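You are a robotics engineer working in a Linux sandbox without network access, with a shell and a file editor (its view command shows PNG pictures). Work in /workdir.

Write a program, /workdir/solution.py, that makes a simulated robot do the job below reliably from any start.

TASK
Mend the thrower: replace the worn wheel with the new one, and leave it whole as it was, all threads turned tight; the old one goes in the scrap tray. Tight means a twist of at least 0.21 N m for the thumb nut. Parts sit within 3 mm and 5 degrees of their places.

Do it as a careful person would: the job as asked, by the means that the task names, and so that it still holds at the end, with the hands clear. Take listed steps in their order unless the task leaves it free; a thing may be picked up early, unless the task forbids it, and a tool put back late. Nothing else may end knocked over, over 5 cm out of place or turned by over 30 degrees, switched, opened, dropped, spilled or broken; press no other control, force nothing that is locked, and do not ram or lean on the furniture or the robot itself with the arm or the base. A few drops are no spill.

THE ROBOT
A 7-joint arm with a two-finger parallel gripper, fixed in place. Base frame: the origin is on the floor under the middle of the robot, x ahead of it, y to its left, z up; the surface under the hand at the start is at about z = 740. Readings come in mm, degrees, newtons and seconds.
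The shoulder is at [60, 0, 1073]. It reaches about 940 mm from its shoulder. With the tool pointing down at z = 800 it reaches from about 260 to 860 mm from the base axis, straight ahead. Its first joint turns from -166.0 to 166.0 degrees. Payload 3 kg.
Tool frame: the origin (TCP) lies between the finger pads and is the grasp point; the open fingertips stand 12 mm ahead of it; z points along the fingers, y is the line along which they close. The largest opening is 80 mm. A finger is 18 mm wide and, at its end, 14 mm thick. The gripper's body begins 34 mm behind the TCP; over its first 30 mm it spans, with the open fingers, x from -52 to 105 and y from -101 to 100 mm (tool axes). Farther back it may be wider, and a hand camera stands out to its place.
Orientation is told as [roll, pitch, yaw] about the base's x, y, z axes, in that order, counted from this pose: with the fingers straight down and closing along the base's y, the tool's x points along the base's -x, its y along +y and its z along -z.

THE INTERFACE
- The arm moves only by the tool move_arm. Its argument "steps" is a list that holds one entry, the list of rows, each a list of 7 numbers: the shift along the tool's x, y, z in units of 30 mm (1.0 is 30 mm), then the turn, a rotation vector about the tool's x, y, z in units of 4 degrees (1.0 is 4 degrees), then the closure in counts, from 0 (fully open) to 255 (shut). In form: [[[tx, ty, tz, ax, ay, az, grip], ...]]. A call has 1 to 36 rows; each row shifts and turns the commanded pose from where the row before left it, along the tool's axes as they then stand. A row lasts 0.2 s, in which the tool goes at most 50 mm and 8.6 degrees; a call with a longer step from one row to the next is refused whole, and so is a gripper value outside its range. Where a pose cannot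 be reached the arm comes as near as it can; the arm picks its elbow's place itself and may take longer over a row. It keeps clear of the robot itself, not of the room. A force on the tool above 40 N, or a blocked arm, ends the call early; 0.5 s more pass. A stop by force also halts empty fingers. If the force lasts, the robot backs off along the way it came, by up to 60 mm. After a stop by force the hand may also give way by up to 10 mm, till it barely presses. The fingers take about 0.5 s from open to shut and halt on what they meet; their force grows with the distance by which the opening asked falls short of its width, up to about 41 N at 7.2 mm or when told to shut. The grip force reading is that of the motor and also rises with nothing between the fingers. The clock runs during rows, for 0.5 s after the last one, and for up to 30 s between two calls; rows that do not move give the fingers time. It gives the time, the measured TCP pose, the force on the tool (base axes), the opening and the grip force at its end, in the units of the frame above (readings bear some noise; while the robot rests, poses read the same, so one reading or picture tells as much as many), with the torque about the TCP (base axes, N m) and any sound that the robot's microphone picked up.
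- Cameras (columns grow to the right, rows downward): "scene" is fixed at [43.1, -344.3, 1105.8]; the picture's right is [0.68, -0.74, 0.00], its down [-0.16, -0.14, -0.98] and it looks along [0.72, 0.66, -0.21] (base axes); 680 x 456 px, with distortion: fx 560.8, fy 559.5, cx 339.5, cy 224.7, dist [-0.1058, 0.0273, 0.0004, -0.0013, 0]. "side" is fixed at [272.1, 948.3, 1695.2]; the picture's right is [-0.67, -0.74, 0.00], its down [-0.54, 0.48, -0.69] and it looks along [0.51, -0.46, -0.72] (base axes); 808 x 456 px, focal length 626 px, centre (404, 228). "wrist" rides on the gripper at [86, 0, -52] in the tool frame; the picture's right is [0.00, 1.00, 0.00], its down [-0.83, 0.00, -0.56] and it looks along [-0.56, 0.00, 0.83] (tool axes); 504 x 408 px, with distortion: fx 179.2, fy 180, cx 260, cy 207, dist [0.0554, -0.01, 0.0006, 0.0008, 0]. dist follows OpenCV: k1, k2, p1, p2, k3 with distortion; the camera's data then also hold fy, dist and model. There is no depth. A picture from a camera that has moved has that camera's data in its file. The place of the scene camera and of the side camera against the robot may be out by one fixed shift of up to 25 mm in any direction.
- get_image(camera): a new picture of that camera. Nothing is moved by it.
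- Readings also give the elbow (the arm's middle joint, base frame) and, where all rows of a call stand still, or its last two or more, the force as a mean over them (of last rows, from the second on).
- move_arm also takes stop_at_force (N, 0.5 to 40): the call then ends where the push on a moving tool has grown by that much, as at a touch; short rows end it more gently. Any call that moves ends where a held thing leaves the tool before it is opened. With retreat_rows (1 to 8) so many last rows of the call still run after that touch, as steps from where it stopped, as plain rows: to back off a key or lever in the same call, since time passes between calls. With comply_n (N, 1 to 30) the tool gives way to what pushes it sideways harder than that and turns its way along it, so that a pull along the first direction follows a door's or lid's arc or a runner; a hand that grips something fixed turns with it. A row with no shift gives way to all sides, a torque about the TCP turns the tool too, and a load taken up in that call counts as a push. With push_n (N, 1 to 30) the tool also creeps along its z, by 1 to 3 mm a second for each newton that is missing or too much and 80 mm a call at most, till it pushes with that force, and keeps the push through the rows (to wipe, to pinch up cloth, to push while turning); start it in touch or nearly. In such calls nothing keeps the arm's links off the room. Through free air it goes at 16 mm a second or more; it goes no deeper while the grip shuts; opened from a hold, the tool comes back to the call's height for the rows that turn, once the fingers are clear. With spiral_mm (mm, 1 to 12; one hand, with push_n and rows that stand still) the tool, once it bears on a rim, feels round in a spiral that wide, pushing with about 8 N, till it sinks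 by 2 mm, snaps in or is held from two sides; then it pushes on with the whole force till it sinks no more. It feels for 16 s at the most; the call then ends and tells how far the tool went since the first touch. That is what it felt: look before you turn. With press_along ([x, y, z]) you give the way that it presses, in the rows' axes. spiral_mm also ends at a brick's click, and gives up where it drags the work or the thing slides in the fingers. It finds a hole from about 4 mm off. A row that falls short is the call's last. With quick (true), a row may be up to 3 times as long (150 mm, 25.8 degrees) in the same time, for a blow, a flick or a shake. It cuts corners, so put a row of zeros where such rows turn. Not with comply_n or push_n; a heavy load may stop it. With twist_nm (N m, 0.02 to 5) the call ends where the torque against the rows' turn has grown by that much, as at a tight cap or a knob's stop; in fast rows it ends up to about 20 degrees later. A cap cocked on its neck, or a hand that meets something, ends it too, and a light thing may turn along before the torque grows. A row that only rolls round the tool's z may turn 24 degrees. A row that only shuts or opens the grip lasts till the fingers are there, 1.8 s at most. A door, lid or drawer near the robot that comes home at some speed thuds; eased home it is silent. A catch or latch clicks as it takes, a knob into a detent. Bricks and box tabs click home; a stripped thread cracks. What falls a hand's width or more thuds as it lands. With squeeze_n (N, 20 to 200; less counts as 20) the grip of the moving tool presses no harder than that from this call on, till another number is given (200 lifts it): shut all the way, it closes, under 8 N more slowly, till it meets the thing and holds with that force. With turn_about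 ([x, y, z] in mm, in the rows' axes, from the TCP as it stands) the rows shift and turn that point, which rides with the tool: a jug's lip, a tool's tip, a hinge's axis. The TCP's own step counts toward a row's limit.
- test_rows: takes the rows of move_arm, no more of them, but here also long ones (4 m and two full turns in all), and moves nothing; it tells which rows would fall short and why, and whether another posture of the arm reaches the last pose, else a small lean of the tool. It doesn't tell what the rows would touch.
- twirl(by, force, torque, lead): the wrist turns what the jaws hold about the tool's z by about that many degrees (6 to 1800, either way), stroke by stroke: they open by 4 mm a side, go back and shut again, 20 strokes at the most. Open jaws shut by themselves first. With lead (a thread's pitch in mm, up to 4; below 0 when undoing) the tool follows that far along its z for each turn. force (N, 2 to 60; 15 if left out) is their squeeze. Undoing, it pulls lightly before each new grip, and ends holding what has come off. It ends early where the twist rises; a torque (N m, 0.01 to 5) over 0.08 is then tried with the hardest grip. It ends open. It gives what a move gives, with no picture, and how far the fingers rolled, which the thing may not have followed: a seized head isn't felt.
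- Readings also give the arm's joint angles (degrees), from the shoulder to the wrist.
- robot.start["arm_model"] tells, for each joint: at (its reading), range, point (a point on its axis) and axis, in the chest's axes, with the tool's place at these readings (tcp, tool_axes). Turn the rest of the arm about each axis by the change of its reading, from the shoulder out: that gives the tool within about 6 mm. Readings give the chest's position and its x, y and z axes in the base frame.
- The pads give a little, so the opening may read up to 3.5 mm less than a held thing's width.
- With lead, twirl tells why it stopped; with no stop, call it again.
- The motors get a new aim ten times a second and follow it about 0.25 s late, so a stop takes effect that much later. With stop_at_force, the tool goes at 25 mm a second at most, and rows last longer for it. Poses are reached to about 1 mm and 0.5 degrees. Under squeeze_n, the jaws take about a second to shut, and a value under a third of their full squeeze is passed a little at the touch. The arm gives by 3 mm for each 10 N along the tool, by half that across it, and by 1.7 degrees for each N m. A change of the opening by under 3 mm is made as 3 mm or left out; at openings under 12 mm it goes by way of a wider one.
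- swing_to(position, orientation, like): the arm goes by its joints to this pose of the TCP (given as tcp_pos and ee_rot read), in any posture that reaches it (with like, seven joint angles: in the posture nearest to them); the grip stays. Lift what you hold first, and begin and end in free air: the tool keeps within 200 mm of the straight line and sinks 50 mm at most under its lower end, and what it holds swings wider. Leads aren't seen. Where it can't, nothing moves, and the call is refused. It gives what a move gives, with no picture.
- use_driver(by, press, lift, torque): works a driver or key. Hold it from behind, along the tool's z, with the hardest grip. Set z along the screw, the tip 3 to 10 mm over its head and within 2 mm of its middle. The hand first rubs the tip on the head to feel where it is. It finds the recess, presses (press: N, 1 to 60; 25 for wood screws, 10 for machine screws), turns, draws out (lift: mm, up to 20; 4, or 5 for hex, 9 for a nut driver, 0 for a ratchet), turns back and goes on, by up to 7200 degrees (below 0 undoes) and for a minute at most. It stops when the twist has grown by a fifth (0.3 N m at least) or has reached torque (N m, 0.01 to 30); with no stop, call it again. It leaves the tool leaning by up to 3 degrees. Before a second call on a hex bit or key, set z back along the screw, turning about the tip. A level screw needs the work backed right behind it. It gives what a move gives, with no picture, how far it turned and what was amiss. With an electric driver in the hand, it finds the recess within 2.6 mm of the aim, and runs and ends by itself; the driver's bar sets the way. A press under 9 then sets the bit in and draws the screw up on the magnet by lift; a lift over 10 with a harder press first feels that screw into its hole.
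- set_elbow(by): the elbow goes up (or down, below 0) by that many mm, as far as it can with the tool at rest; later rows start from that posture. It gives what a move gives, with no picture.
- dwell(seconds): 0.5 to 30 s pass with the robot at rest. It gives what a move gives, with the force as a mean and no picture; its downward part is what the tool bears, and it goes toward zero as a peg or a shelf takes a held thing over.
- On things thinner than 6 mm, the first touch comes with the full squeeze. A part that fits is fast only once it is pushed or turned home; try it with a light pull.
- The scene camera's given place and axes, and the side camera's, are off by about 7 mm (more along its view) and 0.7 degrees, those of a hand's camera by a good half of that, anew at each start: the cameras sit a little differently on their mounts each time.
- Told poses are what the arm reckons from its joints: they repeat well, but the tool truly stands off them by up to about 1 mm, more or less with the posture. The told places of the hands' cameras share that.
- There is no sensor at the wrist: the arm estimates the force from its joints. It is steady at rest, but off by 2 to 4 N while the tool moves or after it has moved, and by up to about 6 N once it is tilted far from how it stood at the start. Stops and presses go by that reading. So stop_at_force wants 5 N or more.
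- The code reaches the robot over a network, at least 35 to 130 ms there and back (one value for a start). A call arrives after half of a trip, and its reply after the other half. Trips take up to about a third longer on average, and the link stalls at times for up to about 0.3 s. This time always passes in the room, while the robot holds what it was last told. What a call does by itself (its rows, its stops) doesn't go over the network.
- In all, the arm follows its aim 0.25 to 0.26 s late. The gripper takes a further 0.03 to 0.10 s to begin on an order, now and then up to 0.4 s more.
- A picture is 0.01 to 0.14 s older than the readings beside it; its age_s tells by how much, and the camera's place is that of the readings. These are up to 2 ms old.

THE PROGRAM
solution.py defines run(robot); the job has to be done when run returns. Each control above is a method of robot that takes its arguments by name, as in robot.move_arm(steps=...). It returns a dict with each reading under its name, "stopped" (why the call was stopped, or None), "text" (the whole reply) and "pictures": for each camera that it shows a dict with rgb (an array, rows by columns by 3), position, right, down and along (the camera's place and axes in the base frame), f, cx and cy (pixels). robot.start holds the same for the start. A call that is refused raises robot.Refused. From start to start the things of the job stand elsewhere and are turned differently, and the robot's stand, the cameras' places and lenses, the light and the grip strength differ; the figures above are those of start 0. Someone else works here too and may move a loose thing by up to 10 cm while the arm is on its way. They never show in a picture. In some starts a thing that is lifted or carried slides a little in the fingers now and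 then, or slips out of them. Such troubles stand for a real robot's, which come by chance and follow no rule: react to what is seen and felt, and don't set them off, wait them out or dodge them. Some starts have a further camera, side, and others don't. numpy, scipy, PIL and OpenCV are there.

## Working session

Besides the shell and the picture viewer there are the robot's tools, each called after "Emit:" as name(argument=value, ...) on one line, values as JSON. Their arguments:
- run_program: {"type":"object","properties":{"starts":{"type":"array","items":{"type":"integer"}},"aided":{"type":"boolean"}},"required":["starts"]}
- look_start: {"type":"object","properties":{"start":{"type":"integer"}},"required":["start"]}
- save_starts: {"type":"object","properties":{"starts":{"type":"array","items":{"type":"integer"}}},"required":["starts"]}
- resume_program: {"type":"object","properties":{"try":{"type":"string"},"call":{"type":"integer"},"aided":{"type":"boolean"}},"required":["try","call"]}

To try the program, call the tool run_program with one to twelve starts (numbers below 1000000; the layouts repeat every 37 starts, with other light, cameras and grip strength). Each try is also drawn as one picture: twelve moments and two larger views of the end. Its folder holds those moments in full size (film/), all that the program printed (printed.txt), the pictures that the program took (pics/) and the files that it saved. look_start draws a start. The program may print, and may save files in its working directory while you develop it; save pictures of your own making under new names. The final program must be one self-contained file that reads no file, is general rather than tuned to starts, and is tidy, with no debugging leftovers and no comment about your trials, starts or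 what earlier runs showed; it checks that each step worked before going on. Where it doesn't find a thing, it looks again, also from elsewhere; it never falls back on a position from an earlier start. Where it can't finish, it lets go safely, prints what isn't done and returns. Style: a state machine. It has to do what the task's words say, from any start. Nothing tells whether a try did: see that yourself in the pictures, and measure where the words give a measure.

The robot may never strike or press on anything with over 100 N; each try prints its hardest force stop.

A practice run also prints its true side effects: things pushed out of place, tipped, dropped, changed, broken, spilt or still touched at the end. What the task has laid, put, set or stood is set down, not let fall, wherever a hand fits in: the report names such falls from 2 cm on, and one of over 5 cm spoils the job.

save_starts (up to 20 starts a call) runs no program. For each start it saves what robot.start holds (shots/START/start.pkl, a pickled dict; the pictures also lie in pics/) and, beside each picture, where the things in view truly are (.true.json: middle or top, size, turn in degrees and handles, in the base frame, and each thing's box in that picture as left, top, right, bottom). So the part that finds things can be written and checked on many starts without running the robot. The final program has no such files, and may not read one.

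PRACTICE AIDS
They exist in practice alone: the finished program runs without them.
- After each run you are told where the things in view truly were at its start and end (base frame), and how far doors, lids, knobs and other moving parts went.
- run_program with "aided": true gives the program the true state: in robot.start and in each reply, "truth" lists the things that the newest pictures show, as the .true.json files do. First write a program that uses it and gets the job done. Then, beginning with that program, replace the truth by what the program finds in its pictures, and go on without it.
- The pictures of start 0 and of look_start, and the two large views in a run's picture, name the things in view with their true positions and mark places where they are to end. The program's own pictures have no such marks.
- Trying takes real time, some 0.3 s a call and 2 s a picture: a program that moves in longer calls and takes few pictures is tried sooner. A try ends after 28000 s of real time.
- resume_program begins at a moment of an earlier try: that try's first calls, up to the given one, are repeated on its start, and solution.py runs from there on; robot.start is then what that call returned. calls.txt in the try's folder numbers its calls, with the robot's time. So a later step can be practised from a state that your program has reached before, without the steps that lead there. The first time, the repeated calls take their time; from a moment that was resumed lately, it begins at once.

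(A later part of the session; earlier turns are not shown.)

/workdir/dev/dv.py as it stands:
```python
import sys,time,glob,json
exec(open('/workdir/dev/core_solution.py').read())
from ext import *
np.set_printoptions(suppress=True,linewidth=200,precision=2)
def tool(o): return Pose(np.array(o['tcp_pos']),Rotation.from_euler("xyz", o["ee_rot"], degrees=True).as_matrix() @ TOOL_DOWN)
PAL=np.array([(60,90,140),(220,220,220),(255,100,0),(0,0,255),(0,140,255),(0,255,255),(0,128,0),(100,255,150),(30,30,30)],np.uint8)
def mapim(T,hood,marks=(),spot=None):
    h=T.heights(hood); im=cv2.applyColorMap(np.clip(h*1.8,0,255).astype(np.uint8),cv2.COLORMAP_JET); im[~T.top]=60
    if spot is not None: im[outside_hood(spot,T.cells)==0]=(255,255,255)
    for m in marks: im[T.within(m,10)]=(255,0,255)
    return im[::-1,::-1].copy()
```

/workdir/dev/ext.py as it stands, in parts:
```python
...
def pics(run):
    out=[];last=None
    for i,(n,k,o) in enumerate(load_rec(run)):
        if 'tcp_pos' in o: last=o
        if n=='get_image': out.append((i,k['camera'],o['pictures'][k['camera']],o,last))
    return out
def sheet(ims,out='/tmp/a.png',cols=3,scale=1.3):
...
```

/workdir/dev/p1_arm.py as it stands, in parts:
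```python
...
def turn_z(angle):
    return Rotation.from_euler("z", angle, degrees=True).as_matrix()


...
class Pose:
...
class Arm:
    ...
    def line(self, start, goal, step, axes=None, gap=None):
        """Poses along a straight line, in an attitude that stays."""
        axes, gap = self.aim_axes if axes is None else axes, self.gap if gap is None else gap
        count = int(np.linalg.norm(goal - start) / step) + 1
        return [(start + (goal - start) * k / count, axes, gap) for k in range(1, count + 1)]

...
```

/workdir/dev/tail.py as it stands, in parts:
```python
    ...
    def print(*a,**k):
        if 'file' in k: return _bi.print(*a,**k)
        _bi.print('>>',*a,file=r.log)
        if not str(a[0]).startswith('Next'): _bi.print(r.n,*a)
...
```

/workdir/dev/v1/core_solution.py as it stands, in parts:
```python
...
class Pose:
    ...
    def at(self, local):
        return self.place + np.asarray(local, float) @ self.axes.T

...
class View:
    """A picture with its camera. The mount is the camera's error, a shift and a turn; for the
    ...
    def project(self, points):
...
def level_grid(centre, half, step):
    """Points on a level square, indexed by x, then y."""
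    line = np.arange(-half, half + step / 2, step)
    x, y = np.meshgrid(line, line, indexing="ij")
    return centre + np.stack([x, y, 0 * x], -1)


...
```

```bash
cd /workdir; cat dev/p4_table.py; sed -n 1,330p dev/p5_job.py
```

```text
# ---------------------------------------------------------------------------- the table
LOW, TALL = 32.0, 130.0      # heights taken for small things and for large unknown ones


def outside_hood(pose, points):
    """How far points lie outside the hood's outline, as seen from above."""
    return np.linalg.norm(np.maximum(np.abs(pose.local(points)[..., :2]) - HOOD_HALF, 0), axis=-1)


class Table:
    """A map of the table round the thrower: where it is bare, and how high the rest stands."""
    STEP = 5.0

    def __init__(self, thrower, views):
        self.thrower = thrower
        self.z = thrower.place[2] - HOOD_TOP
        self.cells = level_grid(at_height(thrower.place, self.z), 650, self.STEP)
        self.bare = np.zeros(self.cells.shape[:2], bool)
        self.red = self.bare.copy()
        for view in views:
            self.note(view)
        self.top = filled_hull(np.argwhere(ndimage.binary_opening(self.bare, iterations=4))[:, ::-1], self.bare.shape)
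        unknown = self.top & ~self.bare & ~ndimage.binary_dilation(self.red, iterations=3)
        self.tall = ndimage.binary_opening(unknown & (outside_hood(thrower, self.cells) > 50), np.ones((16, 16)))

    def note(self, view):
        near = np.linalg.norm(self.cells - view.camera.place, axis=2) < 2.4 * (view.camera.place[2] - self.z)
        self.bare |= near & (view.sample(ndimage.binary_erosion(view.mask(WOOD), iterations=2), self.cells) > 0.5)
        self.red |= near & (view.sample(view.mask(RED), self.cells) > 0.9)

    def within(self, point, radius):
        return np.linalg.norm((self.cells - point)[..., :2], axis=2) < radius

    def confirm(self, view, region):
        """Whether a region is still bare in a new picture. What stands there is entered."""
        taken = ndimage.binary_opening(view.sample(view.mask(WOOD) | view.covered, self.cells) < 0.5)
        if not (taken & region).any():
            return True
        self.bare &= ~(taken & ndimage.binary_dilation(region, iterations=12))
        return False

    def heights(self, hood, low=LOW):
        """How high things stand in each cell, with the hood at the given pose."""
        heights = np.select([self.tall & ~self.bare, self.top & ~self.bare], [TALL, low])
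        standing = [(outside_hood(self.thrower, self.cells) < 10, HOOD_TOP - HOOD_HEIGHT),
                    (outside_hood(hood, self.cells) < 4, hood.place[2] + KNOB_TOP - self.z)]
        standing += [(self.within(self.thrower.at((*xy, 0)), 10), HOOD_TOP + STUD_TOP) for xy in STUDS]
        standing += [(self.within(self.thrower.at((*xy, 0)), 30), HOOD_TOP + CAP_TOP) for xy in SHAFTS]
        for region, height in standing:
            heights[region] = np.maximum(heights[region], height)
        return heights

    def obstacles(self, heights, point, own=0.0):
        """Points on and in all that stands near a point, save the thing at the point itself."""
        near = self.within(point, 270) & ~self.within(point, own) & (heights > 0)
        return np.vstack([self.cells[near] + np.minimum(heights[near], level)[:, None] * UP for level in (35, 80, 150)])

    def room(self, also_taken=False):
        """Each cell's distance from the nearest one that is not bare."""
        return ndimage.distance_transform_edt(self.bare & self.top & ~np.asarray(also_taken)) * self.STEP

    def hood_spot(self, reaches, avoid):
        """A pose for the hood on the table: well clear of all, yet near."""
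        thrower = outside_hood(self.thrower, self.cells) < 15
        room = self.room(thrower)
        best_score, best = -np.inf, None
        for turn in (0, 90):
            axes = turn_z(self.thrower.yaw + turn)
            around = level_grid(np.zeros(3), 135, self.STEP)
            margin = ndimage.minimum_filter(room, footprint=outside_hood(Pose(np.zeros(3), axes), around) == 0)
            for cell in np.argwhere(margin[::3, ::3] >= 15) * 3:
                pose = Pose(self.cells[tuple(cell)] + HOOD_HEIGHT * UP, axes)
                score = (min(margin[tuple(cell)], 45) + 0.5 * min(outside_hood(pose, avoid).min(), 130)
                         - 0.06 * apart(pose.place, self.thrower.place) - turn / 9)
                if score > best_score and reaches(pose):
                    best_score, best = score, pose
        if best is None:
            raise Trouble("there is no room on the table for the hood")
        return best

    def spots(self, near, radius, kept_for):
        """Places with room for a round part, the best first."""
        room = self.room((outside_hood(kept_for, self.cells) < 5) | (outside_hood(self.thrower, self.cells) < 10))
        cells = self.cells[::4, ::4].reshape(-1, 3)
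        room = room[::4, ::4].ravel() - radius
        cost = np.linalg.norm((cells - near)[:, :2], axis=1) - 3 * np.minimum(room, 65)
        return [cells[index] for index in np.argsort(cost) if room[index] >= 40]


# ---------------------------------------------------------------------------- the job
HOVER = 65.0                 # the hand looks at a thing from this far above its grip
CRUISE = 70.0                # above the hood's top, the hand passes over all with a part in it
HOOD_LIFT = 100.0
TURNING_GAP = 44.0
LEANS = (0, 15, 18, 21, 24, 27, 30)
TIGHTENING_SQUEEZE = 36
CALIBRATION_VIEWS = [((-35, -25, 95), -55), ((-35, 0, 95), 50), ((-45, -25, 90), 160)]
SEARCH_SPOTS = [(-60, -260), (-220, -100), (140, -260), (-220, 150), (-120, -440), (-40, 230)]
TRIES = 4                    # of each state


class State(Enum):
    SURVEY = "find the thrower, the new wheel and the scrap tray"
    UNDO_NUTS = "undo the thumb nuts"
    LIFT_HOOD = "lift the hood off"
    CHOOSE_WHEEL = "tell which wheel is worn"
    PULL_CAP = "pull the shaft cap off"
    TAKE_SPACER = "take the spacer off"
    SCRAP_WHEEL = "put the worn wheel in the scrap tray"
    FIT_WHEEL = "fit the new wheel"
    FIT_SPACER = "put the spacer back"
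    FIT_CAP = "press the shaft cap on"
    FIT_HOOD = "put the hood back"
    FIT_NUTS = "turn the thumb nuts tight"
    INSPECT = "check the finished work"
    DONE = "done"


class Where(Enum):
    SEATED, HELD, LOOSE, TIGHT = range(4)


@dataclass
class Thing:
    """One part: its seat in the thrower and its last known place, both of its foot."""
    part: Part
    home: np.ndarray
    place: np.ndarray
    where: Where = Where.SEATED
    undone: float = 0.0      # how far a nut has been turned up its thread

    @property
    def grip_point(self):
        return self.place + self.part.grip * UP


class Job:
    def __init__(self, robot):
        self.robot, self.arm = robot, Arm(robot)
        self.mount = np.zeros(6)
        self.thrower = self.table = self.tray = self.hood = self.hood_spot = None
        self.hood_held = False
        self.nuts, self.cap, self.spacer, self.worn_wheel, self.new_wheel = [], None, None, None, None

    # ------------------------------------------------------------------------ looking
    @property
    def cruise(self):
        return (self.thrower.place[2] if self.thrower else TABLE_ABOUT + HOOD_TOP) + CRUISE

    def look(self):
        picture = self.robot.get_image(camera="wrist")["pictures"]["wrist"]
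        view = View(picture, self.mount, Pose(self.arm.pos, self.arm.axes), self.arm.opening)
        if self.table and not self.hood_held:
            self.table.note(view)
        return view

    def look_down_on(self, point, height=60.0):
        """A picture from that far above the cruising height, with the camera nearly over a point."""
        yaw = self.arm.bearing(point)
        goal = at_height(point + turn_z(yaw) @ (25, 0, 0), self.cruise + height)
        self.arm.travel(self.arm.within_reach(goal, attitude(yaw)), yaw, 0, self.cruise)
        return self.look()

    def search(self, name, find, near=None):
        """Looks from one place after another until find makes something of a picture."""
        spots = [self.thrower.at((*xy, 0)) for xy in SEARCH_SPOTS]
        if near is not None:
            spots = [near] + sorted(spots, key=lambda spot: apart(spot, near))
        for spot in spots:
            found = find(self.look_down_on(spot))
            if found is not None:
                return found
        raise Trouble(f"the {name} is nowhere to be seen")

    def standing(self, view, part, near=None, within=300.0):
        """The place of such a part on the table in a picture, the nearest one; or None."""
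        places = [place for place, match in find_standing(view, part, self.table.z)
                  if match > 0.8 and outside_hood(self.thrower, place) > part.radius
                  and (near is None or apart(place, near) < within)]
        return min(places, key=lambda place: apart(place, view.camera.place if near is None else near), default=None)

    def shows_seated(self, view, thing):
        part = thing.part
        top = thing.home + ring(0.8 * part.radius, part.height)
        return view.share(part.colours, top) > 0.6

    # ------------------------------------------------------------------------ handling
    @property
    def things(self):
        return [thing for thing in (*self.nuts, self.cap, self.spacer, self.worn_wheel, self.new_wheel) if thing]

    def best_attitude(self, point, gap, leans, own=0.0, low=LOW, yaws=None):
        """The yaw and lean that reach a point and keep the hand clearest, with that clearance."""
        obstacles = self.table.obstacles(self.table.heights(self.hood, low), point, own)
        bearing = self.arm.bearing(point)
        options = []
        for lean in leans:
            for yaw in bearing + np.arange(110 if lean else -90, 211, 10) if yaws is None else yaws:
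                if self.arm.reaches(point, yaw, lean) and self.arm.reaches(point + HOVER * UP, yaw, lean):
                    free = self.arm.clearance(obstacles, point, attitude(yaw, lean), gap)
                    turn = abs(self.arm.usable_yaw(yaw, point) - self.arm.yaw)
                    options.append((min(free, 20) - 0.02 * turn - 0.6 * lean, yaw, lean, free))
        return max(options)[1:] if options else (None, None, -np.inf)

    def check_held(self, thing):
        if abs(self.arm.opening - thing.part.width) > 3.5:
            raise Trouble(f"the hand does not hold the {thing.part.name}")

    def take(self, thing):
        """From straight above: down round a thing, and shut."""
        self.arm.shift(thing.grip_point + 28 * UP)
        for _ in range(2):
            self.arm.lower(thing.grip_point[2], step=5, force=BUMP)
            if self.arm.pos[2] < thing.grip_point[2] + 2.5:
                break
        else:
            raise Trouble(f"something is in the way of the fingers at the {thing.part.name}")
        self.arm.set_gap(0)
        self.check_held(thing)
        thing.where = Where.HELD

    def let_go(self, thing, where):
        """Opens the fingers round a thing that stands, and looks at it from above."""
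        self.arm.set_gap(thing.part.open_gap)
        thing.where = where
        self.arm.rise(25, step=12)
        self.arm.rise(HOVER - 25, step=25)
        return self.look()

    def fetch(self, thing, lean=0):
        """Finds a thing on the table afresh and picks it up with the given lean. One that cannot
        be taken so where it stands is first moved to a better spot."""
        part = thing.part
        for _ in range(10):
            for leans in ((lean,), LEANS):
                yaw, leaning, free = self.best_attitude(thing.grip_point, part.open_gap, leans, own=part.radius + 14)
                if free >= 3:
                    break
            if yaw is None:
                raise Trouble(f"the {part.name} is out of reach")
            self.arm.travel(thing.grip_point + HOVER * UP, yaw, leaning, self.cruise, part.open_gap)
            expected = thing.place
            place = self.standing(self.look(), part, expected, within=130)
            if place is None:
                thing.place = self.search(part.name, lambda view: self.standing(view, part, expected), expected)
                continue
            thing.place = place
            if apart(place, expected) > 8:
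                continue
            try:
                self.take(thing)
                self.arm.rise(15)
                self.check_held(thing)
            except Trouble as trouble:
                print(f"Another look is needed: {trouble}.")
                thing.where = Where.LOOSE
                self.arm.set_gap(part.open_gap)
                self.arm.rise(25, step=12)
                continue
            if leaning == lean:
                return
            self.park(thing)
        raise Trouble(f"the {part.name} could not be picked up")

    def set_down(self, thing, foot):
        """From straight above: down until the thing stands on its foot."""
        height = foot[2] + thing.part.grip
        self.check_held(thing)
        self.arm.shift(at_height(self.arm.aim, height + 14))
        for _ in range(2):
            touched = self.arm.lower(height - 8)
            if touched and self.arm.pos[2] < height + 3:
                break
        if not touched:
            raise Trouble(f"the {thing.part.name} found nothing to stand on")
        self.check_held(thing)
        thing.place = at_height(self.arm.pos, foot[2])

    def park(self, thing):
        """Stands what is held on a free spot of the table."""
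        part, lean = thing.part, round(self.arm.lean)
        for _ in range(4):
            for spot in self.table.spots(self.thrower.place, part.radius, self.hood_spot):
                point = spot + part.grip * UP
                if self.arm.reaches(point + 20 * turn_z(self.arm.bearing(point))[:, 0], self.arm.bearing(point)):
                    yaw, _, free = self.best_attitude(point, part.open_gap, (lean,))
                    if free >= 12:
                        break
            else:
                break
            self.arm.travel(point + (HOVER + part.radius) * UP, yaw, lean, self.cruise)
            self.check_held(thing)
            view = self.look()
            view.covered |= view.outline([(part.radius + 6, -6, part.height)], Pose(self.arm.pos - part.grip * UP, np.eye(3)))
            if self.table.confirm(view, self.table.within(spot, part.radius + 30)):
                self.set_down(thing, spot)
                self.table.bare &= ~self.table.within(spot, part.radius + 3)
                place = self.standing(self.let_go(thing, Where.LOOSE), part, spot, within=130)
                if place is None:
                    raise Trouble(f"the {part.name} does not stand where it was set down")
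                thing.place = place
                return
        raise Trouble(f"there is no free spot for the {part.name}")

    def take_off_shaft(self, thing):
        """Draws a part straight up off its shaft."""
        part = thing.part
        thing.place = thing.home
        self.arm.travel(thing.grip_point + 30 * UP, self.thrower.yaw, 0, self.cruise, part.open_gap)
        self.take(thing)
        thing.where = Where.SEATED
        self.arm.rise(12, step=3)
        self.check_held(thing)
        if self.arm.pos[2] < thing.grip_point[2] + 8:
            raise Trouble(f"the {part.name} does not come off")
        thing.where = Where.HELD
        self.arm.rise(part.pin, step=10)
        self.check_held(thing)

    def slip_on(self, thing, rest, push=8):
        """From above its pin: lowers a held part until it is down at a height, feeling for the hole."""
        for _ in range(3):
            self.arm.lower(rest - 4)
            self.check_held(thing)
            if self.arm.pos[2] < rest + 1.8:
                return
            self.arm.feel_for_hole(push, 4)
            self.check_held(thing)
            if self.arm.pos[2] < rest + 1.8:
                return
        raise Trouble(f"the {thing.part.name} does not go on")

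    def bring_over_seat(self, thing, yaw, lean=0):
        above = thing.home + (thing.part.grip + thing.part.pin + 7) * UP
        self.arm.travel(above, yaw, lean, self.cruise)
        self.check_held(thing)
        return self.look()

    def leave_on_seat(self, thing):
        thing.place = thing.home
        if not self.shows_seated(self.let_go(thing, Where.SEATED), thing):
            thing.where = Where.LOOSE
            raise Trouble(f"the {thing.part.name} is not seen on its seat")

    # ------------------------------------------------------------------------ threads
    def turning_range(self, nut):
        """The least lean with which the hand can turn a nut well, and the yaws that it has then."""
        point = nut.home + NUT.grip * UP
        for lean in LEANS:
            yaws = self.arm.bearing(point) + np.arange(100 if lean else YAW_RANGE[0] + 3, YAW_RANGE[1] + lean / 2 - 3)
            yaws = [yaw for yaw in yaws if self.arm.reaches(point, yaw, lean)]
            if len(yaws) > 90:
                break
        if len(yaws) < 30:
            raise Trouble("a thumb nut is out of reach")
        return lean, yaws[0], yaws[-1]

    def stroke(self, nut, first, last, lean, lead, squeeze):
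        """Takes a new grip on a nut at one yaw and turns it to another, the hand leading it up or
        down a little."""
        arm = self.arm
        point = nut.home + (NUT.grip + np.clip(nut.undone * PITCH / 360, 0, THREAD_LENGTH)) * UP
        poses = [(point, attitude(arm.yaw, lean), arm.gap)]
        if abs(arm.yaw - first) > 1:
            poses += [(point, attitude(arm.yaw, lean), TURNING_GAP)] + arm.sweep(point, arm.yaw, first, lean, TURNING_GAP)
            poses += poses[-1:]
        poses += [(point, attitude(first, lean), 0), (point + lead * UP, attitude(first, lean), 0)]
        arm.run(poses + arm.sweep(point + lead * UP, first, last, lean, 0), squeeze_n=squeeze)
        self.check_held(nut)
        nut.undone += last - first

    def comes_up(self):
        """Whether the held nut follows a light pull; if not, the hand goes back down."""
        start = self.arm.aim
        for pull in (4, 8):
            self.arm.run([(start + pull * UP, self.arm.aim_axes, 0)])
            if self.arm.aim[2] - self.arm.pos[2] > 2:
                self.arm.run([(start, self.arm.aim_axes, 0)])
                return False
        return True

    def feel_twist(self, lean):
        """The mean torque on the hand over three small turns in the tightening sense."""
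        readings = []
        for _ in range(3):
            self.arm.run([(self.arm.aim, attitude(self.arm.yaw - 3, lean), 0)])
            readings.append(self.arm.twist)
        return float(np.mean(readings))

    def unscrew(self, nut):
        lean, low, high = self.turning_range(nut)
        self.arm.travel(nut.grip_point + 35 * UP, low, lean, self.cruise, TURNING_GAP)
        self.take(nut)
        nut.where = Where.SEATED
        while nut.undone < 2 * 360 * THREAD_LENGTH / PITCH:
            self.stroke(nut, low, high, lean, 3, FULL_SQUEEZE)
            if self.arm.aim[2] - self.arm.pos[2] < 1.2 and self.comes_up():
                nut.where = Where.HELD
                self.arm.rise(15)
                self.check_held(nut)
                return
        raise Trouble("a thumb nut does not come off")

    def screw_on(self, nut):
        """Sets a nut on its stud and turns it until the fingers slip on it, measuring the torque."""
        lean, low, high = self.turning_range(nut)
        if nut.where is Where.LOOSE:
            self.fetch(nut, lean)
            self.bring_over_seat(nut, high, lean)
            self.slip_on(nut, nut.home[2] + NUT.grip + THREAD_LENGTH)
            nut.undone = 360 * THREAD_LENGTH / PITCH
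        else:
            self.arm.travel(nut.grip_point + 35 * UP, high, lean, self.cruise, TURNING_GAP)
            self.take(nut)
        nut.where, nut.place = Where.SEATED, nut.home
        low, start = low + 9, nut.undone
        while nut.undone > start - 450:
            self.stroke(nut, high, low, lean, -2, TIGHTENING_SQUEEZE)
```

```bash
cd /workdir; sed -n 330,680p dev/p5_job.py; cat dev/t7.py dev/ext.py dev/pick.py dev/lg.sh
```

```text
            self.stroke(nut, high, low, lean, -2, TIGHTENING_SQUEEZE)
        if self.comes_up():
            nut.where = Where.HELD
            raise Trouble("a thumb nut does not take its thread")
        idle = []
        while nut.undone > 30:
            self.stroke(nut, high, low, lean, -1, TIGHTENING_SQUEEZE)
            if len(idle) < 3 and nut.undone > 30:
                idle.append(self.feel_twist(lean))
        passed = 0
        while passed < 2:
            if nut.undone < -1000 or not idle:
                raise Trouble("a thumb nut does not get tight")
            squeeze = TIGHTENING_SQUEEZE if nut.undone > -500 else FULL_SQUEEZE
            self.stroke(nut, min(high, low + (50 if passed else 100)), low, lean, -1, squeeze)
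            twist = self.feel_twist(lean) - np.mean(idle)
            passed = passed + 1 if twist > 1.25 * TIGHT else 0
        print(f"A thumb nut is tight at {twist:.2f} N m.")
        self.arm.run([(nut.grip_point, self.arm.aim_axes, TURNING_GAP)], squeeze_n=FULL_SQUEEZE)
        nut.where = Where.TIGHT
        self.arm.rise(30, step=12)

    # ------------------------------------------------------------------------ the hood
    def handle_yaw(self, hood):
        return hood.yaw + 90

    def reaches_handle(self, hood):
        handle = hood.at(HANDLE)
        return all(self.arm.reaches(handle + turn_z(self.arm.bearing(handle)) @ (out, 0, up), self.handle_yaw(hood))
                   for out, up in ((20, 0), (20, 150), (-90, 0)))

    def hood_in(self, view, near):
        rough = match_hood(view, near)
        return rough and fit_hood([view], rough, (20, 20, 1, 0, 0, 10))

    def grip_hood(self):
        """Measures the hood afresh from above its handle, and takes hold of that."""
        for _ in range(4):
            expected = self.hood
            self.arm.travel(expected.at(HANDLE + 90 * UP), self.handle_yaw(expected), 0, self.cruise, 40)
            self.hood = self.hood_in(self.look(), expected.place) or self.search(
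                "hood", lambda view: self.hood_in(view, at_height(view.camera.place, expected.place[2])), expected.place)
            self.hood.place[2] = expected.place[2]
            if apart(self.hood.place, expected.place) < 10 and self.hood.angle_to(expected) < 5:
                break
        handle = self.hood.at(HANDLE)
        self.arm.travel(handle + 28 * UP, self.handle_yaw(self.hood), 0, handle[2] + 28)
        if self.arm.lower(handle[2] + 1, step=5, force=BUMP) and self.arm.pos[2] > handle[2] + 4:
            raise Trouble("something is in the way of the fingers at the hood's handle")
        self.arm.set_gap(0)
        self.check_hood_held()
        self.hood_held = True

    def check_hood_held(self):
        if abs(self.arm.opening - HANDLE_WIDTH) > 3.5:
            raise Trouble("the hand does not hold the hood")

    def held_hood(self):
        """The pose of the hood in the hand."""
        self.check_hood_held()
        axes = self.arm.axes @ attitude(90).T
        hood = fit_hood([self.look()], Pose(self.arm.pos - axes @ (HANDLE + UP), axes), (10,) * 6)
        if hood is None:
            raise Trouble("the hood hangs askew in the hand")
        return hood

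    def steer_hood(self, goal):
        """Moves the held hood to a pose that is near."""
        hood, arm = self.held_hood(), self.arm
        turn = goal.axes @ hood.axes.T
        aim = arm.aim + goal.place + turn @ (arm.pos - hood.place) - arm.pos
        axes = turn @ arm.aim_axes
        level = at_height(aim, max(arm.aim[2], aim[2]))
        arm.run([(level, axes, 0)] * 2)
        return not arm.lower(aim[2], step=5, force=BUMP) if aim[2] < level[2] - 1 else True

    def release_hood(self, near):
        """Lets go of the hood and measures where it lies."""
        self.arm.set_gap(40)
        self.hood_held, self.hood = False, near
        self.arm.rise(25, step=12)
        self.arm.rise(65, step=25)
        view = self.look()
        rough = self.hood_in(view, near.place)
        hood = rough and fit_hood([view], rough, (10,) * 6)
        if hood is None:
            raise Trouble("the hood is not seen where it was set down")
        return hood

    def park_hood(self):
        spot, height = self.hood_spot, self.thrower.place[2] + HANDLE[2] + HOOD_LIFT
        self.arm.travel(spot.at(HANDLE + 45 * UP), self.handle_yaw(spot), 0, height)
        if not self.steer_hood(Pose(spot.place + 8 * UP, spot.axes)):
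            raise Trouble("something lies under the hood")
        self.arm.lower(self.arm.aim[2] - 16)
        self.table.bare &= outside_hood(spot, self.table.cells) > 0
        hood = self.release_hood(spot)
        if abs(hood.place[2] - spot.place[2]) > 5:
            raise Trouble("the hood does not stand on the table")

    # ------------------------------------------------------------------------ the states
    def find_thrower(self):
        """The hood's rough pose and the picture that showed it."""
        level = TABLE_ABOUT + HOOD_TOP
        guesses = [blue_spot(View(picture), level - 25) for picture in self.robot.start["pictures"].values()]
        guesses = [guess for guess in guesses if guess is not None and apart(guess, self.arm.shoulder) < 1000]
        guesses += [self.arm.shoulder + turn_z(bearing) @ (600, 0, 0) for bearing in (30, 75, -15, -60, 120)]
        for guess in guesses:
            for _ in range(2):
                view = self.look_down_on(guess - turn_z(self.arm.bearing(guess)) @ (90, 0, 0), 130)
                guess = blue_spot(view, level - 10)
                if guess is None:
                    break
                rough = match_hood(view, at_height(guess, level))
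                rough = rough and fit_hood([view], rough, (20, 20, 0, 0, 0, 10))
                if rough and apart(rough.place, view.camera.place) < 260:
                    return rough, view
        raise Trouble("the thrower is nowhere to be seen")

    def survey(self):
        arm = self.arm
        self.mount, self.thrower, self.table = np.zeros(6), None, None
        rough, overview = self.find_thrower()
        views = [overview]
        for local, yaw in CALIBRATION_VIEWS:
            arm.travel(arm.within_reach(rough.at(local), attitude(0)), rough.yaw + yaw, 0, self.cruise)
            views.append(self.look())
        rough = fit_hood(views, rough, (20, 20, 10, 0, 0, 10), self.mount)
        if rough is None:
            raise Trouble("the pictures of the hood do not agree")
        arm.travel(rough.at((-50, -55, FINGER_TIP + 30)), arm.yaw, 0, self.cruise, gap=0)
        if not arm.lower(rough.place[2] + FINGER_TIP - 20):
            raise Trouble("the fingers do not find the hood's top")
        felt = Pose(at_height(rough.place, arm.pos[2] - FINGER_TIP), rough.axes)
        arm.rise(20)
        self.thrower = self.hood = fit_hood(views, felt, (20, 20, 0, 0, 0, 10), self.mount)
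        if self.thrower is None or abs(felt.place[2] - rough.place[2]) > 20:
            raise Trouble("what the fingers felt does not agree with the pictures")
        self.nuts = [Thing(NUT, *[self.thrower.at((*xy, NUT.seat))] * 2) for xy in STUDS]
        views.append(self.look_down_on(self.thrower.at((-60, -260, 0)), 100))
        self.table = Table(self.thrower, views)
        wheel = self.standing(views[-1], NEW_WHEEL)
        if wheel is None:
            wheel = self.search(NEW_WHEEL.name, lambda view: self.standing(view, NEW_WHEEL))
        self.new_wheel = Thing(NEW_WHEEL, None, wheel, Where.LOOSE)
        self.tray = find_tray(views[-1], self.table.z) or self.search("scrap tray", lambda view: find_tray(view, self.table.z))
        self.hood_spot = self.table.hood_spot(self.reaches_handle, [wheel, self.tray.place])
        return State.UNDO_NUTS

    def undo_nuts(self):
        for nut in self.nuts:
            if nut.where is Where.SEATED:
                self.unscrew(nut)
                self.park(nut)
        return State.LIFT_HOOD

    def lift_hood(self):
        if outside_hood(self.thrower, self.hood.place) == 0:
            for _ in range(3):
                region = outside_hood(self.hood_spot, self.table.cells) < 10
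                if self.table.confirm(self.look_down_on(self.hood_spot.place), region):
                    break
                self.hood_spot = self.table.hood_spot(self.reaches_handle, [self.new_wheel.place, self.tray.place])
            self.grip_hood()
            self.arm.rise(20, step=4)
            self.check_hood_held()
            self.arm.rise(HOOD_LIFT - 20, step=12)
            self.park_hood()
        return State.CHOOSE_WHEEL

    def choose_wheel(self):
        self.arm.travel(self.thrower.at((0, 0, CRUISE + 10)), self.thrower.yaw, 0, self.cruise)
        view = self.look()
        tops = [self.thrower.at((*xy, NEW_WHEEL.seat + NEW_WHEEL.height)) for xy in SHAFTS]
        orange = [view.share((ORANGE,), top + ring(23)) for top in tops]
        if min(orange) > 0.2 or max(orange) < 0.4:
            raise Trouble("it is not clear which wheel is worn")
        shaft = SHAFTS[int(np.argmin(orange))]
        self.cap, self.spacer, self.worn_wheel = (
            Thing(part, *[self.thrower.at((*shaft, part.seat))] * 2) for part in (CAP, SPACER, WORN_WHEEL))
        self.new_wheel.home = self.worn_wheel.home
        return State.PULL_CAP

    def pull_cap(self):
        if self.cap.where is Where.SEATED:
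            self.take_off_shaft(self.cap)
            self.park(self.cap)
        return State.TAKE_SPACER

    def take_spacer(self):
        if self.spacer.where is Where.SEATED:
            self.take_off_shaft(self.spacer)
            self.park(self.spacer)
        return State.SCRAP_WHEEL

    def in_tray(self, view):
        """Whether a picture shows the worn wheel standing in the tray."""
        tray = find_tray(view, self.table.z)
        if tray is None:
            return False
        self.tray = tray
        return any(match > 0.7 and (np.abs(tray.local(place)[:2]) < np.divide(TRAY_SIZE, 2) - 15).all()
                   for place, match in find_standing(view, WORN_WHEEL, self.table.z + TRAY_FLOOR))

    def scrap_wheel(self):
        wheel = self.worn_wheel
        if wheel.where is Where.SEATED:
            self.take_off_shaft(wheel)
        else:
            self.fetch(wheel)
        for _ in range(4):
            expected = self.tray
            point = self.arm.within_reach(expected.place + (TRAY_FLOOR + WORN_WHEEL.grip) * UP, attitude(0))
            yaws = [expected.yaw + turn + skew for turn in (0, 180) for skew in range(-45, 46, 15)]
            obstacles = self.table.obstacles(self.table.heights(self.hood, low=0), point)
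            yaw = max(yaws, key=lambda yaw: min(self.arm.clearance(obstacles, point, attitude(yaw + 90), WIDE_OPEN), 20)
                      - 0.1 * abs(wrap(yaw - expected.yaw, 180)) - 0.01 * abs(wrap(yaw + 90 - self.arm.yaw))
                      - 100 * (not self.arm.reaches(point - turn_z(self.arm.bearing(point)) @ (10, 0, 0), yaw + 90))) + 90
            self.arm.travel(at_height(point, self.cruise), yaw, 0, self.cruise)
            self.check_held(wheel)
            self.tray = find_tray(self.look(), self.table.z) or self.search(
                "scrap tray", lambda view: find_tray(view, self.table.z), expected.place)
            if apart(self.tray.place, expected.place) < 10:
                break
        self.set_down(wheel, at_height(point, self.table.z + TRAY_FLOOR))
        self.arm.set_gap(WORN_WHEEL.width + 10)
        wheel.where = Where.LOOSE
        self.arm.rise(25, step=12)
        if not self.in_tray(self.look_down_on(self.tray.place, 0)):
            raise Trouble("the worn wheel is not seen in the scrap tray")
        return State.FIT_WHEEL

    def fit_wheel(self):
        wheel, arm = self.new_wheel, self.arm
        self.fetch(wheel)
        view = self.bring_over_seat(wheel, self.thrower.yaw)
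        top = arm.pos + (NEW_WHEEL.height - NEW_WHEEL.grip) * UP
        hub = find_hub(view, top)
        if hub is None or apart(hub[0], top) > 4:
            raise Trouble("the new wheel has slid in the fingers")
        arm.travel(arm.aim, arm.yaw + np.clip(wrap(self.thrower.yaw - hub[1], 60), -28, 28), 0, arm.aim[2])
        self.slip_on(wheel, wheel.home[2] + NEW_WHEEL.grip)
        self.leave_on_seat(wheel)
        return State.FIT_SPACER

    def fit_spacer(self):
        spacer = self.spacer
        self.fetch(spacer)
        self.bring_over_seat(spacer, self.thrower.yaw)
        self.slip_on(spacer, spacer.home[2] + SPACER.grip)
        self.leave_on_seat(spacer)
        return State.FIT_CAP

    def fit_cap(self):
        cap, arm = self.cap, self.arm
        self.fetch(cap)
        self.bring_over_seat(cap, self.thrower.yaw)
        seated = cap.home[2] + CAP.grip
        self.slip_on(cap, seated + 1.5)
        for force in (25, 36, 40):
            if "snap" not in arm.heard:
                arm.lower(seated - 18, step=2, force=force)
        if arm.pos[2] > seated + 1.5:
            raise Trouble("the shaft cap does not snap home")
        arm.shift(at_height(arm.aim, arm.pos[2]))
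        self.leave_on_seat(cap)
        return State.FIT_HOOD

    def fit_hood(self):
        arm, seat = self.arm, self.thrower
        self.grip_hood()
        arm.rise(15)
        self.check_hood_held()
        above = seat.at(HANDLE + HOOD_LIFT * UP)
        arm.travel(above, self.handle_yaw(seat), 0, above[2])
        if not self.steer_hood(Pose(seat.place + 22 * UP, seat.axes)):
            raise Trouble("the hood does not go over the wheels")
        for nudge in [(0, 0, 0)] * 2 + list(ring(0.8, count=6)):
            self.steer_hood(Pose(seat.at(nudge) + 17 * UP, seat.axes))
            arm.lower(arm.aim[2] - 24)
            if arm.pos[2] < seat.place[2] + HANDLE[2] + 4:
                break
            arm.shift(at_height(arm.aim, seat.place[2] + HANDLE[2] + 19))
        else:
            raise Trouble("the hood does not go over the studs")
        hood = self.release_hood(seat)
        if np.linalg.norm(hood.place - seat.place) > 2.5 or hood.angle_to(seat) > 1.5:
            raise Trouble("the hood does not sit on the thrower")
        return State.FIT_NUTS

    def fit_nuts(self):
        for nut in self.nuts:
            if nut.where is not Where.TIGHT:
                self.screw_on(nut)
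        return State.INSPECT

    def inspect(self):
        if not self.in_tray(self.look_down_on(self.tray.place)):
            return State.SCRAP_WHEEL
        view = self.look_down_on(self.thrower.at((-30, 0, 0)), 40)
        hood = self.hood_in(view, self.thrower.place)
        if hood is None or apart(hood.place, self.thrower.place) > 3 or not all(self.shows_seated(view, nut) for nut in self.nuts):
            raise Trouble("the thrower does not look whole")
        return State.DONE

    # ------------------------------------------------------------------------ the machine
    def recover(self):
        """After a failed step: frees the hand, so that the step can begin again."""
        arm = self.arm
        held = next((thing for thing in self.things if thing.where is Where.HELD), None)
        if self.hood_held and abs(arm.opening - HANDLE_WIDTH) < 3.5:
            self.park_hood()
        elif held and abs(arm.opening - held.part.width) < 3.5:
            self.park(held)
        else:
            if held:
                held.where, held.place = Where.LOOSE, at_height(arm.pos, self.table.z)
            self.hood_held = False
            arm.set_gap(min(arm.opening + 14, WIDE_OPEN))
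            arm.rise(max(self.cruise - arm.aim[2], 0), step=12)

    def run(self):
        state, failures = State.SURVEY, dict.fromkeys(State, 0)
        while state is not State.DONE and failures[state] < TRIES:
            print(f"Next: {state.value}.")
            try:
                if failures[state]:
                    self.recover()
                state = getattr(self, state.name.lower())()
            except (Trouble, self.robot.Refused) as trouble:
                print(f"That did not work: {trouble}.")
                failures[state] += 1
        if state is State.DONE:
            print("The thrower is mended.")
        else:
            states = list(State)
            print("Not done: " + "; ".join(step.value for step in states[states.index(state):-1]) + ".")


def run(robot):
    Job(robot).run()
import sys,glob,os
exec(open('p1_arm.py').read()); exec(open('harness.py').read())
np.set_printoptions(suppress=True,linewidth=200,precision=2)
def fk(start,q):
    M=start['arm_model']; P=np.array(M['point'],float)+start['chest position']; A=np.array(M['axis'],float); tcp=np.array(M['tcp'],float)+start['chest position']
    P=np.vstack([P,tcp])
    for j in range(7):
        Rr=turn_by(A[j]*(q[j]-M['at'][j])); P[j+1:]=(P[j+1:]-P[j])@Rr.T+P[j]; A[j+1:]=A[j+1:]@Rr.T
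    return P,A
stops=set()
for run in ('019_start2','018_start2','016_start19','017_start19','017_start36'):
    R=load_rec(run); st=R[0][2]; A=Arm(type('R',(),{'start':st})); seen=set()
    for n,k,o in R:
        if o.get('stopped'): stops.add(o['stopped'].split(':',1)[1][:260])
        if 'tcp_pos' not in o: continue
        key=tuple(np.round(np.array(o['ee_rot'])/15))+tuple(np.round(np.array(o['tcp_pos'][:2])/100))
        if key in seen or (abs(o['ee_rot'][1])<5 and np.random.rand()>.1): continue
        seen.add(key)
        p=np.array(o['tcp_pos']); ax=attitude(*o['ee_rot'][::-1]); c,s,b=A.wrist(p,ax); P,Ax=fk(st,o['joint angles'])
        print(run,p,o['ee_rot'],'dW',(c-P[5]).round(),'side',round(np.degrees(np.arccos(s@Ax[5]))),'bend',round(b),o['joint angles'][5],'roll',round(np.degrees(np.arctan2(s@ax[:,0],s@ax[:,1]))),-o['joint angles'][6],'j3',o['joint angles'][2],A.reaches(p,ax))
import re
for s in sorted({re.sub(r'\d+','#',s) for s in stops}): print(s)
import sys,pickle,cv2,numpy as np
exec(open('/workdir/dev/harness.py').read())
def pics(run):
    out=[];last=None
    for i,(n,k,o) in enumerate(load_rec(run)):
        if 'tcp_pos' in o: last=o
        if n=='get_image': out.append((i,k['camera'],o['pictures'][k['camera']],o,last))
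    return out
def sheet(ims,out='/tmp/a.png',cols=3,scale=1.3):
    ims=[(t,cv2.resize(im,None,fx=scale,fy=scale,interpolation=cv2.INTER_CUBIC)) for t,im in ims]
    h=max(i.shape[0] for _,i in ims); w=max(i.shape[1] for _,i in ims)
    M=np.zeros((h*((len(ims)+cols-1)//cols),w*cols,3),np.uint8)
    for i,(t,im) in enumerate(ims):
        if im.ndim==2: im=cv2.cvtColor(im,cv2.COLOR_GRAY2BGR)
        im=np.ascontiguousarray(im); cv2.putText(im,str(t),(5,18),0,0.6,(0,255,255),2)
        M[i//cols*h:i//cols*h+im.shape[0],i%cols*w:i%cols*w+im.shape[1]]=im
    cv2.imwrite(out,M)
if __name__=='__main__':
    P=pics(sys.argv[1]); sel=[int(x) for x in sys.argv[4:]]
    sheet([(i,p['rgb'][:,:,::-1].copy()) for i,c,p,o,l in P if not sel or i in sel],cols=int(sys.argv[2]),scale=float(sys.argv[3]))
    print([(i,c) for i,c,*_ in P])
import sys
from ext import *
# pick.py cols scale RUN:call,call ...
ims=[]
for a in sys.argv[3:]:
    run,cs=a.split(':'); P={i:p for i,c,p,o,l in pics(run)}
    for c in cs.split(','): ims.append((run[4:]+' '+c,P[int(c)]['rgb'][:,:,::-1].copy()))
sheet(ims,cols=int(sys.argv[1]),scale=float(sys.argv[2]))
#!/bin/bash
# lg.sh RUN from to [width]
awk -v a=$2 -v b=$3 '{ if ($1+0==$1) n=$1; if (n>=a && n<=b) print }' /workdir/runs/$1/log.txt | cut -c1-${4:-230}
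```

```bash
cd /workdir/dev; sed -i 's/np.arccos(s@Ax\[5\])/np.arccos(np.clip(s@Ax[5],-1,1))/' t7.py; python t7.py 2>&1 | tail -60 | cut -c1-330
```

```text
019_start2 [539.7 -59.9 815. ] [-0.3, -25.0, 170.1] dW [-10. -31.   2.] side 21 bend 58 64.1 roll -179 199.3 j3 -46.4 True
019_start2 [539.3 -59.5 813.9] [0.3, -45.1, 169.9] dW [ -8. -28.   3.] side 18 bend 84 89.7 roll -178 196.9 j3 -41.0 True
019_start2 [540.4 -59.6 814.3] [0.1, 30.1, 0.2] dW [-14. -45.   8.] side 32 bend 64 77.5 roll -4 35.6 j3 -61.7 True
019_start2 [538.4 -60.2 814.8] [0.0, 40.0, 0.1] dW [-11. -43.   9.] side 29 bend 77 87.9 roll -4 33.2 j3 -58.7 True
019_start2 [539.7 -60.1 814.8] [-0.2, 54.9, -0.1] dW [ -7. -40.  10.] side 27 bend 97 104.0 roll -3 30.4 j3 -53.3 True
019_start2 [539.9 -59.9 815. ] [0.3, 70.2, 0.4] dW [ -3. -36.   9.] side 25 bend 117 120.9 roll -4 28.5 j3 -46.7 True
018_start2 [479.9 -60.5 814.3] [0.0, -15.0, 0.2] dW [42. 19. 11.] side 97 bend 10 -5.6 roll 46 51.5 j3 17.7 True
018_start2 [479.5 -59.9 814.7] [0.3, -25.1, -0.1] dW [-28. -94. -14.] side 77 bend -26 -28.7 roll 25 52.5 j3 55.1 False
016_start19 [680.6 278.9 874.3] [0.0, 0.1, -139.7] dW [-14.  23.   0.] side 17 bend 47 51.8 roll 164 179.4 j3 34.4 True
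016_start19 [454.9 361.  756.9] [0.0, 0.1, 2.6] dW [-9.  9.  0.] side 8 bend 20 20.6 roll 40 -48.0 j3 7.6 True
016_start19 [680.5 421.8 906.7] [-0.1, -0.2, -63.0] dW [ 0. -0. -0.] side 0 bend 61 61.0 roll 97 -97.2 j3 -0.3 True
016_start19 [680.2 422.5 872.8] [-0.1, 0.0, -129.8] dW [-19.  21.   0.] side 19 bend 58 65.9 roll 164 177.4 j3 45.4 True
016_start19 [610.4 350.3 889.4] [0.1, 0.1, 90.1] dW [-6.  9.  0.] side 7 bend 46 46.8 roll -58 50.5 j3 16.0 True
016_start19 [485.2  90.9 869.3] [0.0, 0.0, 90.0] dW [0. 2. 0.] side 1 bend 26 26.4 roll -78 77.0 j3 9.9 True
016_start19 [599.6 293.  844.8] [-0.1, -0.1, 0.0] dW [-3.  6.  1.] side 4 bend 37 37.4 roll 29 -33.1 j3 8.1 True
016_start19 [514.6 540.9 766.9] [0.1, 0.3, -40.2] dW [-4.  3.  0.] side 3 bend 42 42.2 roll 90 -93.0 j3 4.9 True
016_start19 [868.1 264.8 827. ] [0.1, 25.0, 177.9] dW [-8. 14. -4.] side 11 bend 34 38.8 roll -149 138.5 j3 19.5 False
017_start19 [791.2  94.7 985.6] [-0.1, 0.0, 7.6] dW [ 1. -4.  0.] side 3 bend 67 67.2 roll 0 3.1 j3 -8.8 True
017_start19 [681.  279.  880.8] [0.1, 0.1, -139.3] dW [-13.  21.   0.] side 16 bend 48 51.9 roll 164 180.9 j3 32.8 True
017_start19 [680.6 423.  876.7] [0.1, 0.2, -129.3] dW [-19.  20.  -0.] side 18 bend 58 65.7 roll 164 178.1 j3 44.9 True
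017_start19 [611.4 349.7 895.2] [0.2, 0.0, 89.9] dW [-6.  9. -0.] side 7 bend 47 47.6 roll -58 50.5 j3 16.5 True
017_start19 [486.3  90.7 869.3] [0.0, 0.0, 90.1] dW [-0.  2. -0.] side 1 bend 27 26.5 roll -78 77.0 j3 10.5 True
017_start19 [599.6 293.8 857.1] [0.1, 0.0, 0.3] dW [-4.  7. -0.] side 4 bend 39 38.8 roll 28 -32.6 j3 8.8 True
017_start19 [714.8 160.6 753.6] [0.2, 0.2, 93.8] dW [-5. 17.  1.] side 11 bend 37 38.4 roll -80 68.8 j3 15.1 True
017_start19 [514.8 540.6 766.9] [0.2, 0.1, -39.8] dW [-4.  4. -0.] side 3 bend 42 42.0 roll 90 -92.9 j3 5.0 True
017_start19 [713.8 -69.1 790. ] [0.0, -0.1, -0.2] dW [-1. -1. -0.] side 1 bend 37 37.0 roll -6 6.6 j3 -1.2 True
017_start19 [867.8 265.  826.1] [0.0, 27.1, -131.8] dW [-9. 29.  8.] side 22 bend 36 38.1 roll 134 204.1 j3 42.2 True
017_start19 [375.  300.8 855.9] [0.1, 26.7, 173.8] dW [-45.  -8. -22.] side 4 bend 15 23.2 roll -63 58.7 j3 29.1 True
017_start19 [373.8 301.8 826.4] [-0.2, 0.2, 164.1] dW [-9.  8. -0.] side 7 bend 19 19.6 roll -120 112.7 j3 17.4 False
017_start19 [599.3 293.1 816.7] [0.0, 0.0, -25.3] dW [-1.  1. -1.] side 0 bend 34 34.4 roll 54 -54.2 j3 0.6 True
017_start19 [680.8 277.7 877.2] [0.0, -0.1, -63.8] dW [  5. -14.   1.] side 10 bend 48 49.2 roll 88 -78.1 j3 -20.9 True
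017_start19 [680.8 421.7 876.1] [-0.2, -0.1, -59.7] dW [  8. -14.  -0.] side 11 bend 58 60.7 roll 94 -83.3 j3 -25.2 True
017_start36 [781.  328.1 872.1] [0.2, 0.0, -72.6] dW [ 3. -8. -0.] side 5 bend 67 68.1 roll 97 -91.7 j3 -16.6 True
017_start36 [780.8 328.4 875.4] [-0.1, 0.2, -139.0] dW [-6. 11. -0.] side 8 bend 67 69.6 roll 163 188.5 j3 25.2 True
017_start36 [780.6 472.4 907.3] [-0.1, 30.1, 171.3] dW [-5.  4. -3.] side 4 bend 48 49.8 roll -121 117.4 j3 7.0 False
017_start36 [781.4 473.5 872.9] [-0.1, 30.0, -115.8] dW [-14.  25.   9.] side 20 bend 38 39.4 roll 132 207.2 j3 43.2 True
017_start36 [555.4 489.8 837. ] [0.0, 29.8, 174.9] dW [-11.   1.  -6.] side 4 bend 28 28.1 roll -90 86.5 j3 -4.3 True
017_start36 [711.2 400.1 869. ] [0.0, 0.1, 89.7] dW [ 1. -1. -1.] side 1 bend 60 60.2 roll -58 58.7 j3 -1.4 True
017_start36 [585.1 140.3 869.9] [0.0, 0.0, 90.2] dW [ 0. -3. -0.] side 2 bend 34 33.9 roll -75 77.3 j3 -5.8 True
017_start36 [700.3 342.5 845.9] [-0.1, 0.0, -0.4] dW [  4. -10.  -1.] side 7 bend 51 52.1 roll 29 -21.8 j3 -14.0 True
017_start36 [495.1 329.  827.9] [0.2, 0.3, -42.6] dW [  9. -16.  -1.] side 12 bend 29 30.1 roll 79 -67.2 j3 -20.7 True
017_start36 [814.  -20.4 781.6] [-0.3, -0.2, -0.1] dW [ -1. -13.  -0.] side 8 bend 51 52.7 roll -1 9.6 j3 -16.8 True
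017_start36 [840.4 229.4 827.5] [0.1, 14.9, -143.7] dW [-4. 14.  1.] side 10 bend 42 42.3 roll 155 195.4 j3 18.7 True
017_start36 [534.9 589.8 856.9] [-0.2, 14.9, -169.0] dW [-11.   5.  -2.] side 7 bend 39 40.9 roll -129 121.9 j3 10.2 False
017_start36 [534.9 590.3 827.4] [-0.1, 0.2, -168.9] dW [-10.   6.  -1.] side 8 bend 55 56.4 roll -140 131.8 j3 17.7 False
017_start36 [700.7 343.1 881. ] [0.1, 0.1, 23.0] dW [ 3. -8. -1.] side 5 bend 55 55.2 roll 5 -0.0 j3 -11.3 True
017_start36 [475.  410.5 753.1] [-0.2, -0.2, 24.7] dW [ 6. -6. -0.] side 6 bend 25 25.2 roll 20 -14.6 j3 -5.9 True
017_start36 [748.2 227.5 811.2] [0.2, 0.1, 168.3] dW [-5. 12. -0.] side 8 bend 48 49.5 roll -150 141.4 j3 15.6 False
017_start36 [553.  411.5 833. ] [0.4, 30.6, 179.7] dW [-30.   0. -18.] side 7 bend 18 23.6 roll -85 78.1 j3 6.2 True
017_start36 [552.8 508.9 832.6] [0.4, 29.5, 166.8] dW [-13.   1.  -7.] side 7 bend 36 39.9 roll -85 77.8 j3 7.4 True
 it sank and bears again, or is held from two sides; the commanded pose is now the measured one
 the arm was blocked (forearm on something outside); the commanded pose is now the measured one
 the arm was blocked; the commanded pose is now the measured one
 the force on the tool changed by as much as was asked; the commanded pose now lies on the row's line, as far along as the tool got
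 the force on the tool passed its limit at # N (the readings are from after the stop); the commanded pose is now the measured one
 the held thing left the tool; the commanded pose is now the measured one
```

View /workdir/start0/pics/000_side.png

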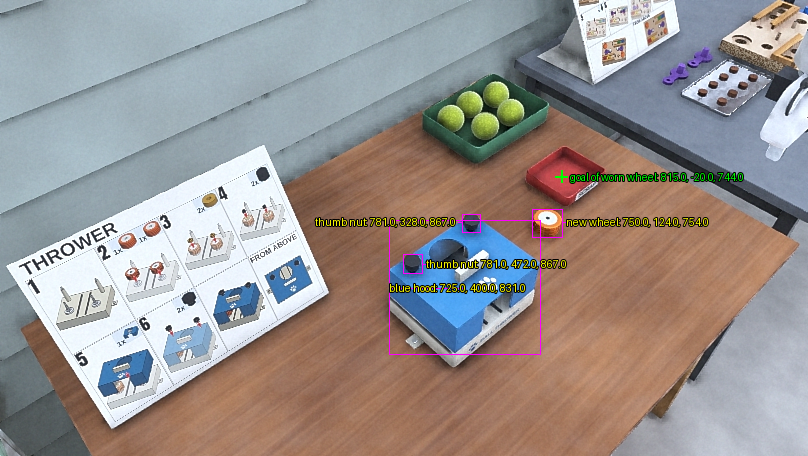

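```bash
cd /workdir/dev; cat > t8.py <<'E'
from dv import *
run='017_start27'
P=pics(run)
log=open(f'/workdir/runs/{run}/log.txt').read().splitlines()
print([l.split(' PIC')[0] for l in log if ' PIC' in l]); print(open(f'/workdir/runs/{run}/printed.txt').read()[-400:])
E
python t8.py; ls /workdir/runs | tail -22
```

```text
['2 survey/find_thrower/look_down_on/look', '4 survey/look', '6 survey/look', '8 survey/look', '13 survey/look_down_on/look', '30 undo_nuts/park/look', '36 undo_nuts/park/let_go/look', '69 undo_nuts/park/look', '75 undo_nuts/park/let_go/look', '77 lift_hood/look_down_on/look', '79 lift_hood/grip_hood/look', '86 lift_hood/park_hood/steer_hood/held_hood/look', '93 lift_hood/park_hood/release_hood/look', '95 choose_wheel/look', '103 pull_cap/park/look', '109 pull_cap/park/let_go/look', '117 take_spacer/park/look', '123 take_spacer/park/let_go/look', '131 scrap_wheel/look', '137 scrap_wheel/look_down_on/look', '139 fit_wheel/fetch/look', '145 fit_wheel/bring_over_seat/look', '151 fit_wheel/leave_on_seat/let_go/look', '153 fit_spacer/fetch/look', '159 fit_spacer/bring_over_seat/look', '164 fit_spacer/leave_on_seat/let_go/look', '166 fit_cap/fetch/look', '172 fit_cap/bring_over_seat/look', '180 fit_cap/leave_on_seat/let_go/look', '182 fit_hood/grip_hood/look', '188 fit_hood/steer_hood/held_hood/look', '191 fit_hood/steer_hood/held_hood/look', '198 fit_hood/release_hood/look', '200 fit_nuts/screw_on/fetch/look', '206 fit_nuts/screw_on/bring_over_seat/look', '239 fit_nuts/screw_on/fetch/look', '245 fit_nuts/screw_on/bring_over_seat/look', '297 inspect/look_down_on/look', '299 inspect/look_down_on/look']
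234 A thumb nut is tight at 0.51 N m.
293 A thumb nut is tight at 0.49 N m.
299 The thrower is mended.
299 thrower (array([725.72, 349.3 , 855.8 ]), 0.16) mount [ 1.84  2.75 -1.62 -0.09  0.28 -0.27] clock [717. 361. 966.] 299

014_start0
015_start2
016_start0
016_start1
016_start19
016_start20
016_start27
016_start3
017_start1
017_start10
017_start19
017_start25
017_start27
017_start28
017_start29
017_start30
017_start34
017_start36
017_start4
017_start6
018_start2
019_start2
```

```bash
cd /workdir/dev; cat > t8.py <<'E'
from dv import *
run='017_start27'
P={i:(p,o,l) for i,c,p,o,l in pics(run)}
T=Pose(np.array([725.72,349.3,855.8]),turn_z(0.16)); m=np.array([1.84,2.75,-1.62,-0.09,0.28,-0.27])
ims=[]
for i in (95,123,151):
    p,o,l=P[i]; v=View(p,m,tool(l),l['opening'])
    g=level_grid(np.zeros(3),130,0.5)[::-1,::-1]+[0,0,-72]
    px=v.project(T.at(g)); im=cv2.remap(p['rgb'][:,:,::-1].copy(),px[...,0].astype(np.float32),px[...,1].astype(np.float32),cv2.INTER_CUBIC)
    for k in range(-120,121,20):
        c=int(260-2*k); cv2.line(im,(c,0),(c,8),(0,255,255),1); cv2.line(im,(0,c),(8,c),(0,255,255),1); cv2.putText(im,str(k),(c-10,520),0,0.3,(0,255,255),1); cv2.putText(im,str(k),(10,c+3),0,0.3,(0,255,255),1)
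    ims.append((i,im))
ims+= [(i,P[i][0]['rgb'][:,:,::-1].copy()) for i in (95,109,166)]
sheet(ims,cols=3,scale=1.15)
E
python t8.py
```

```text
(no output)
```

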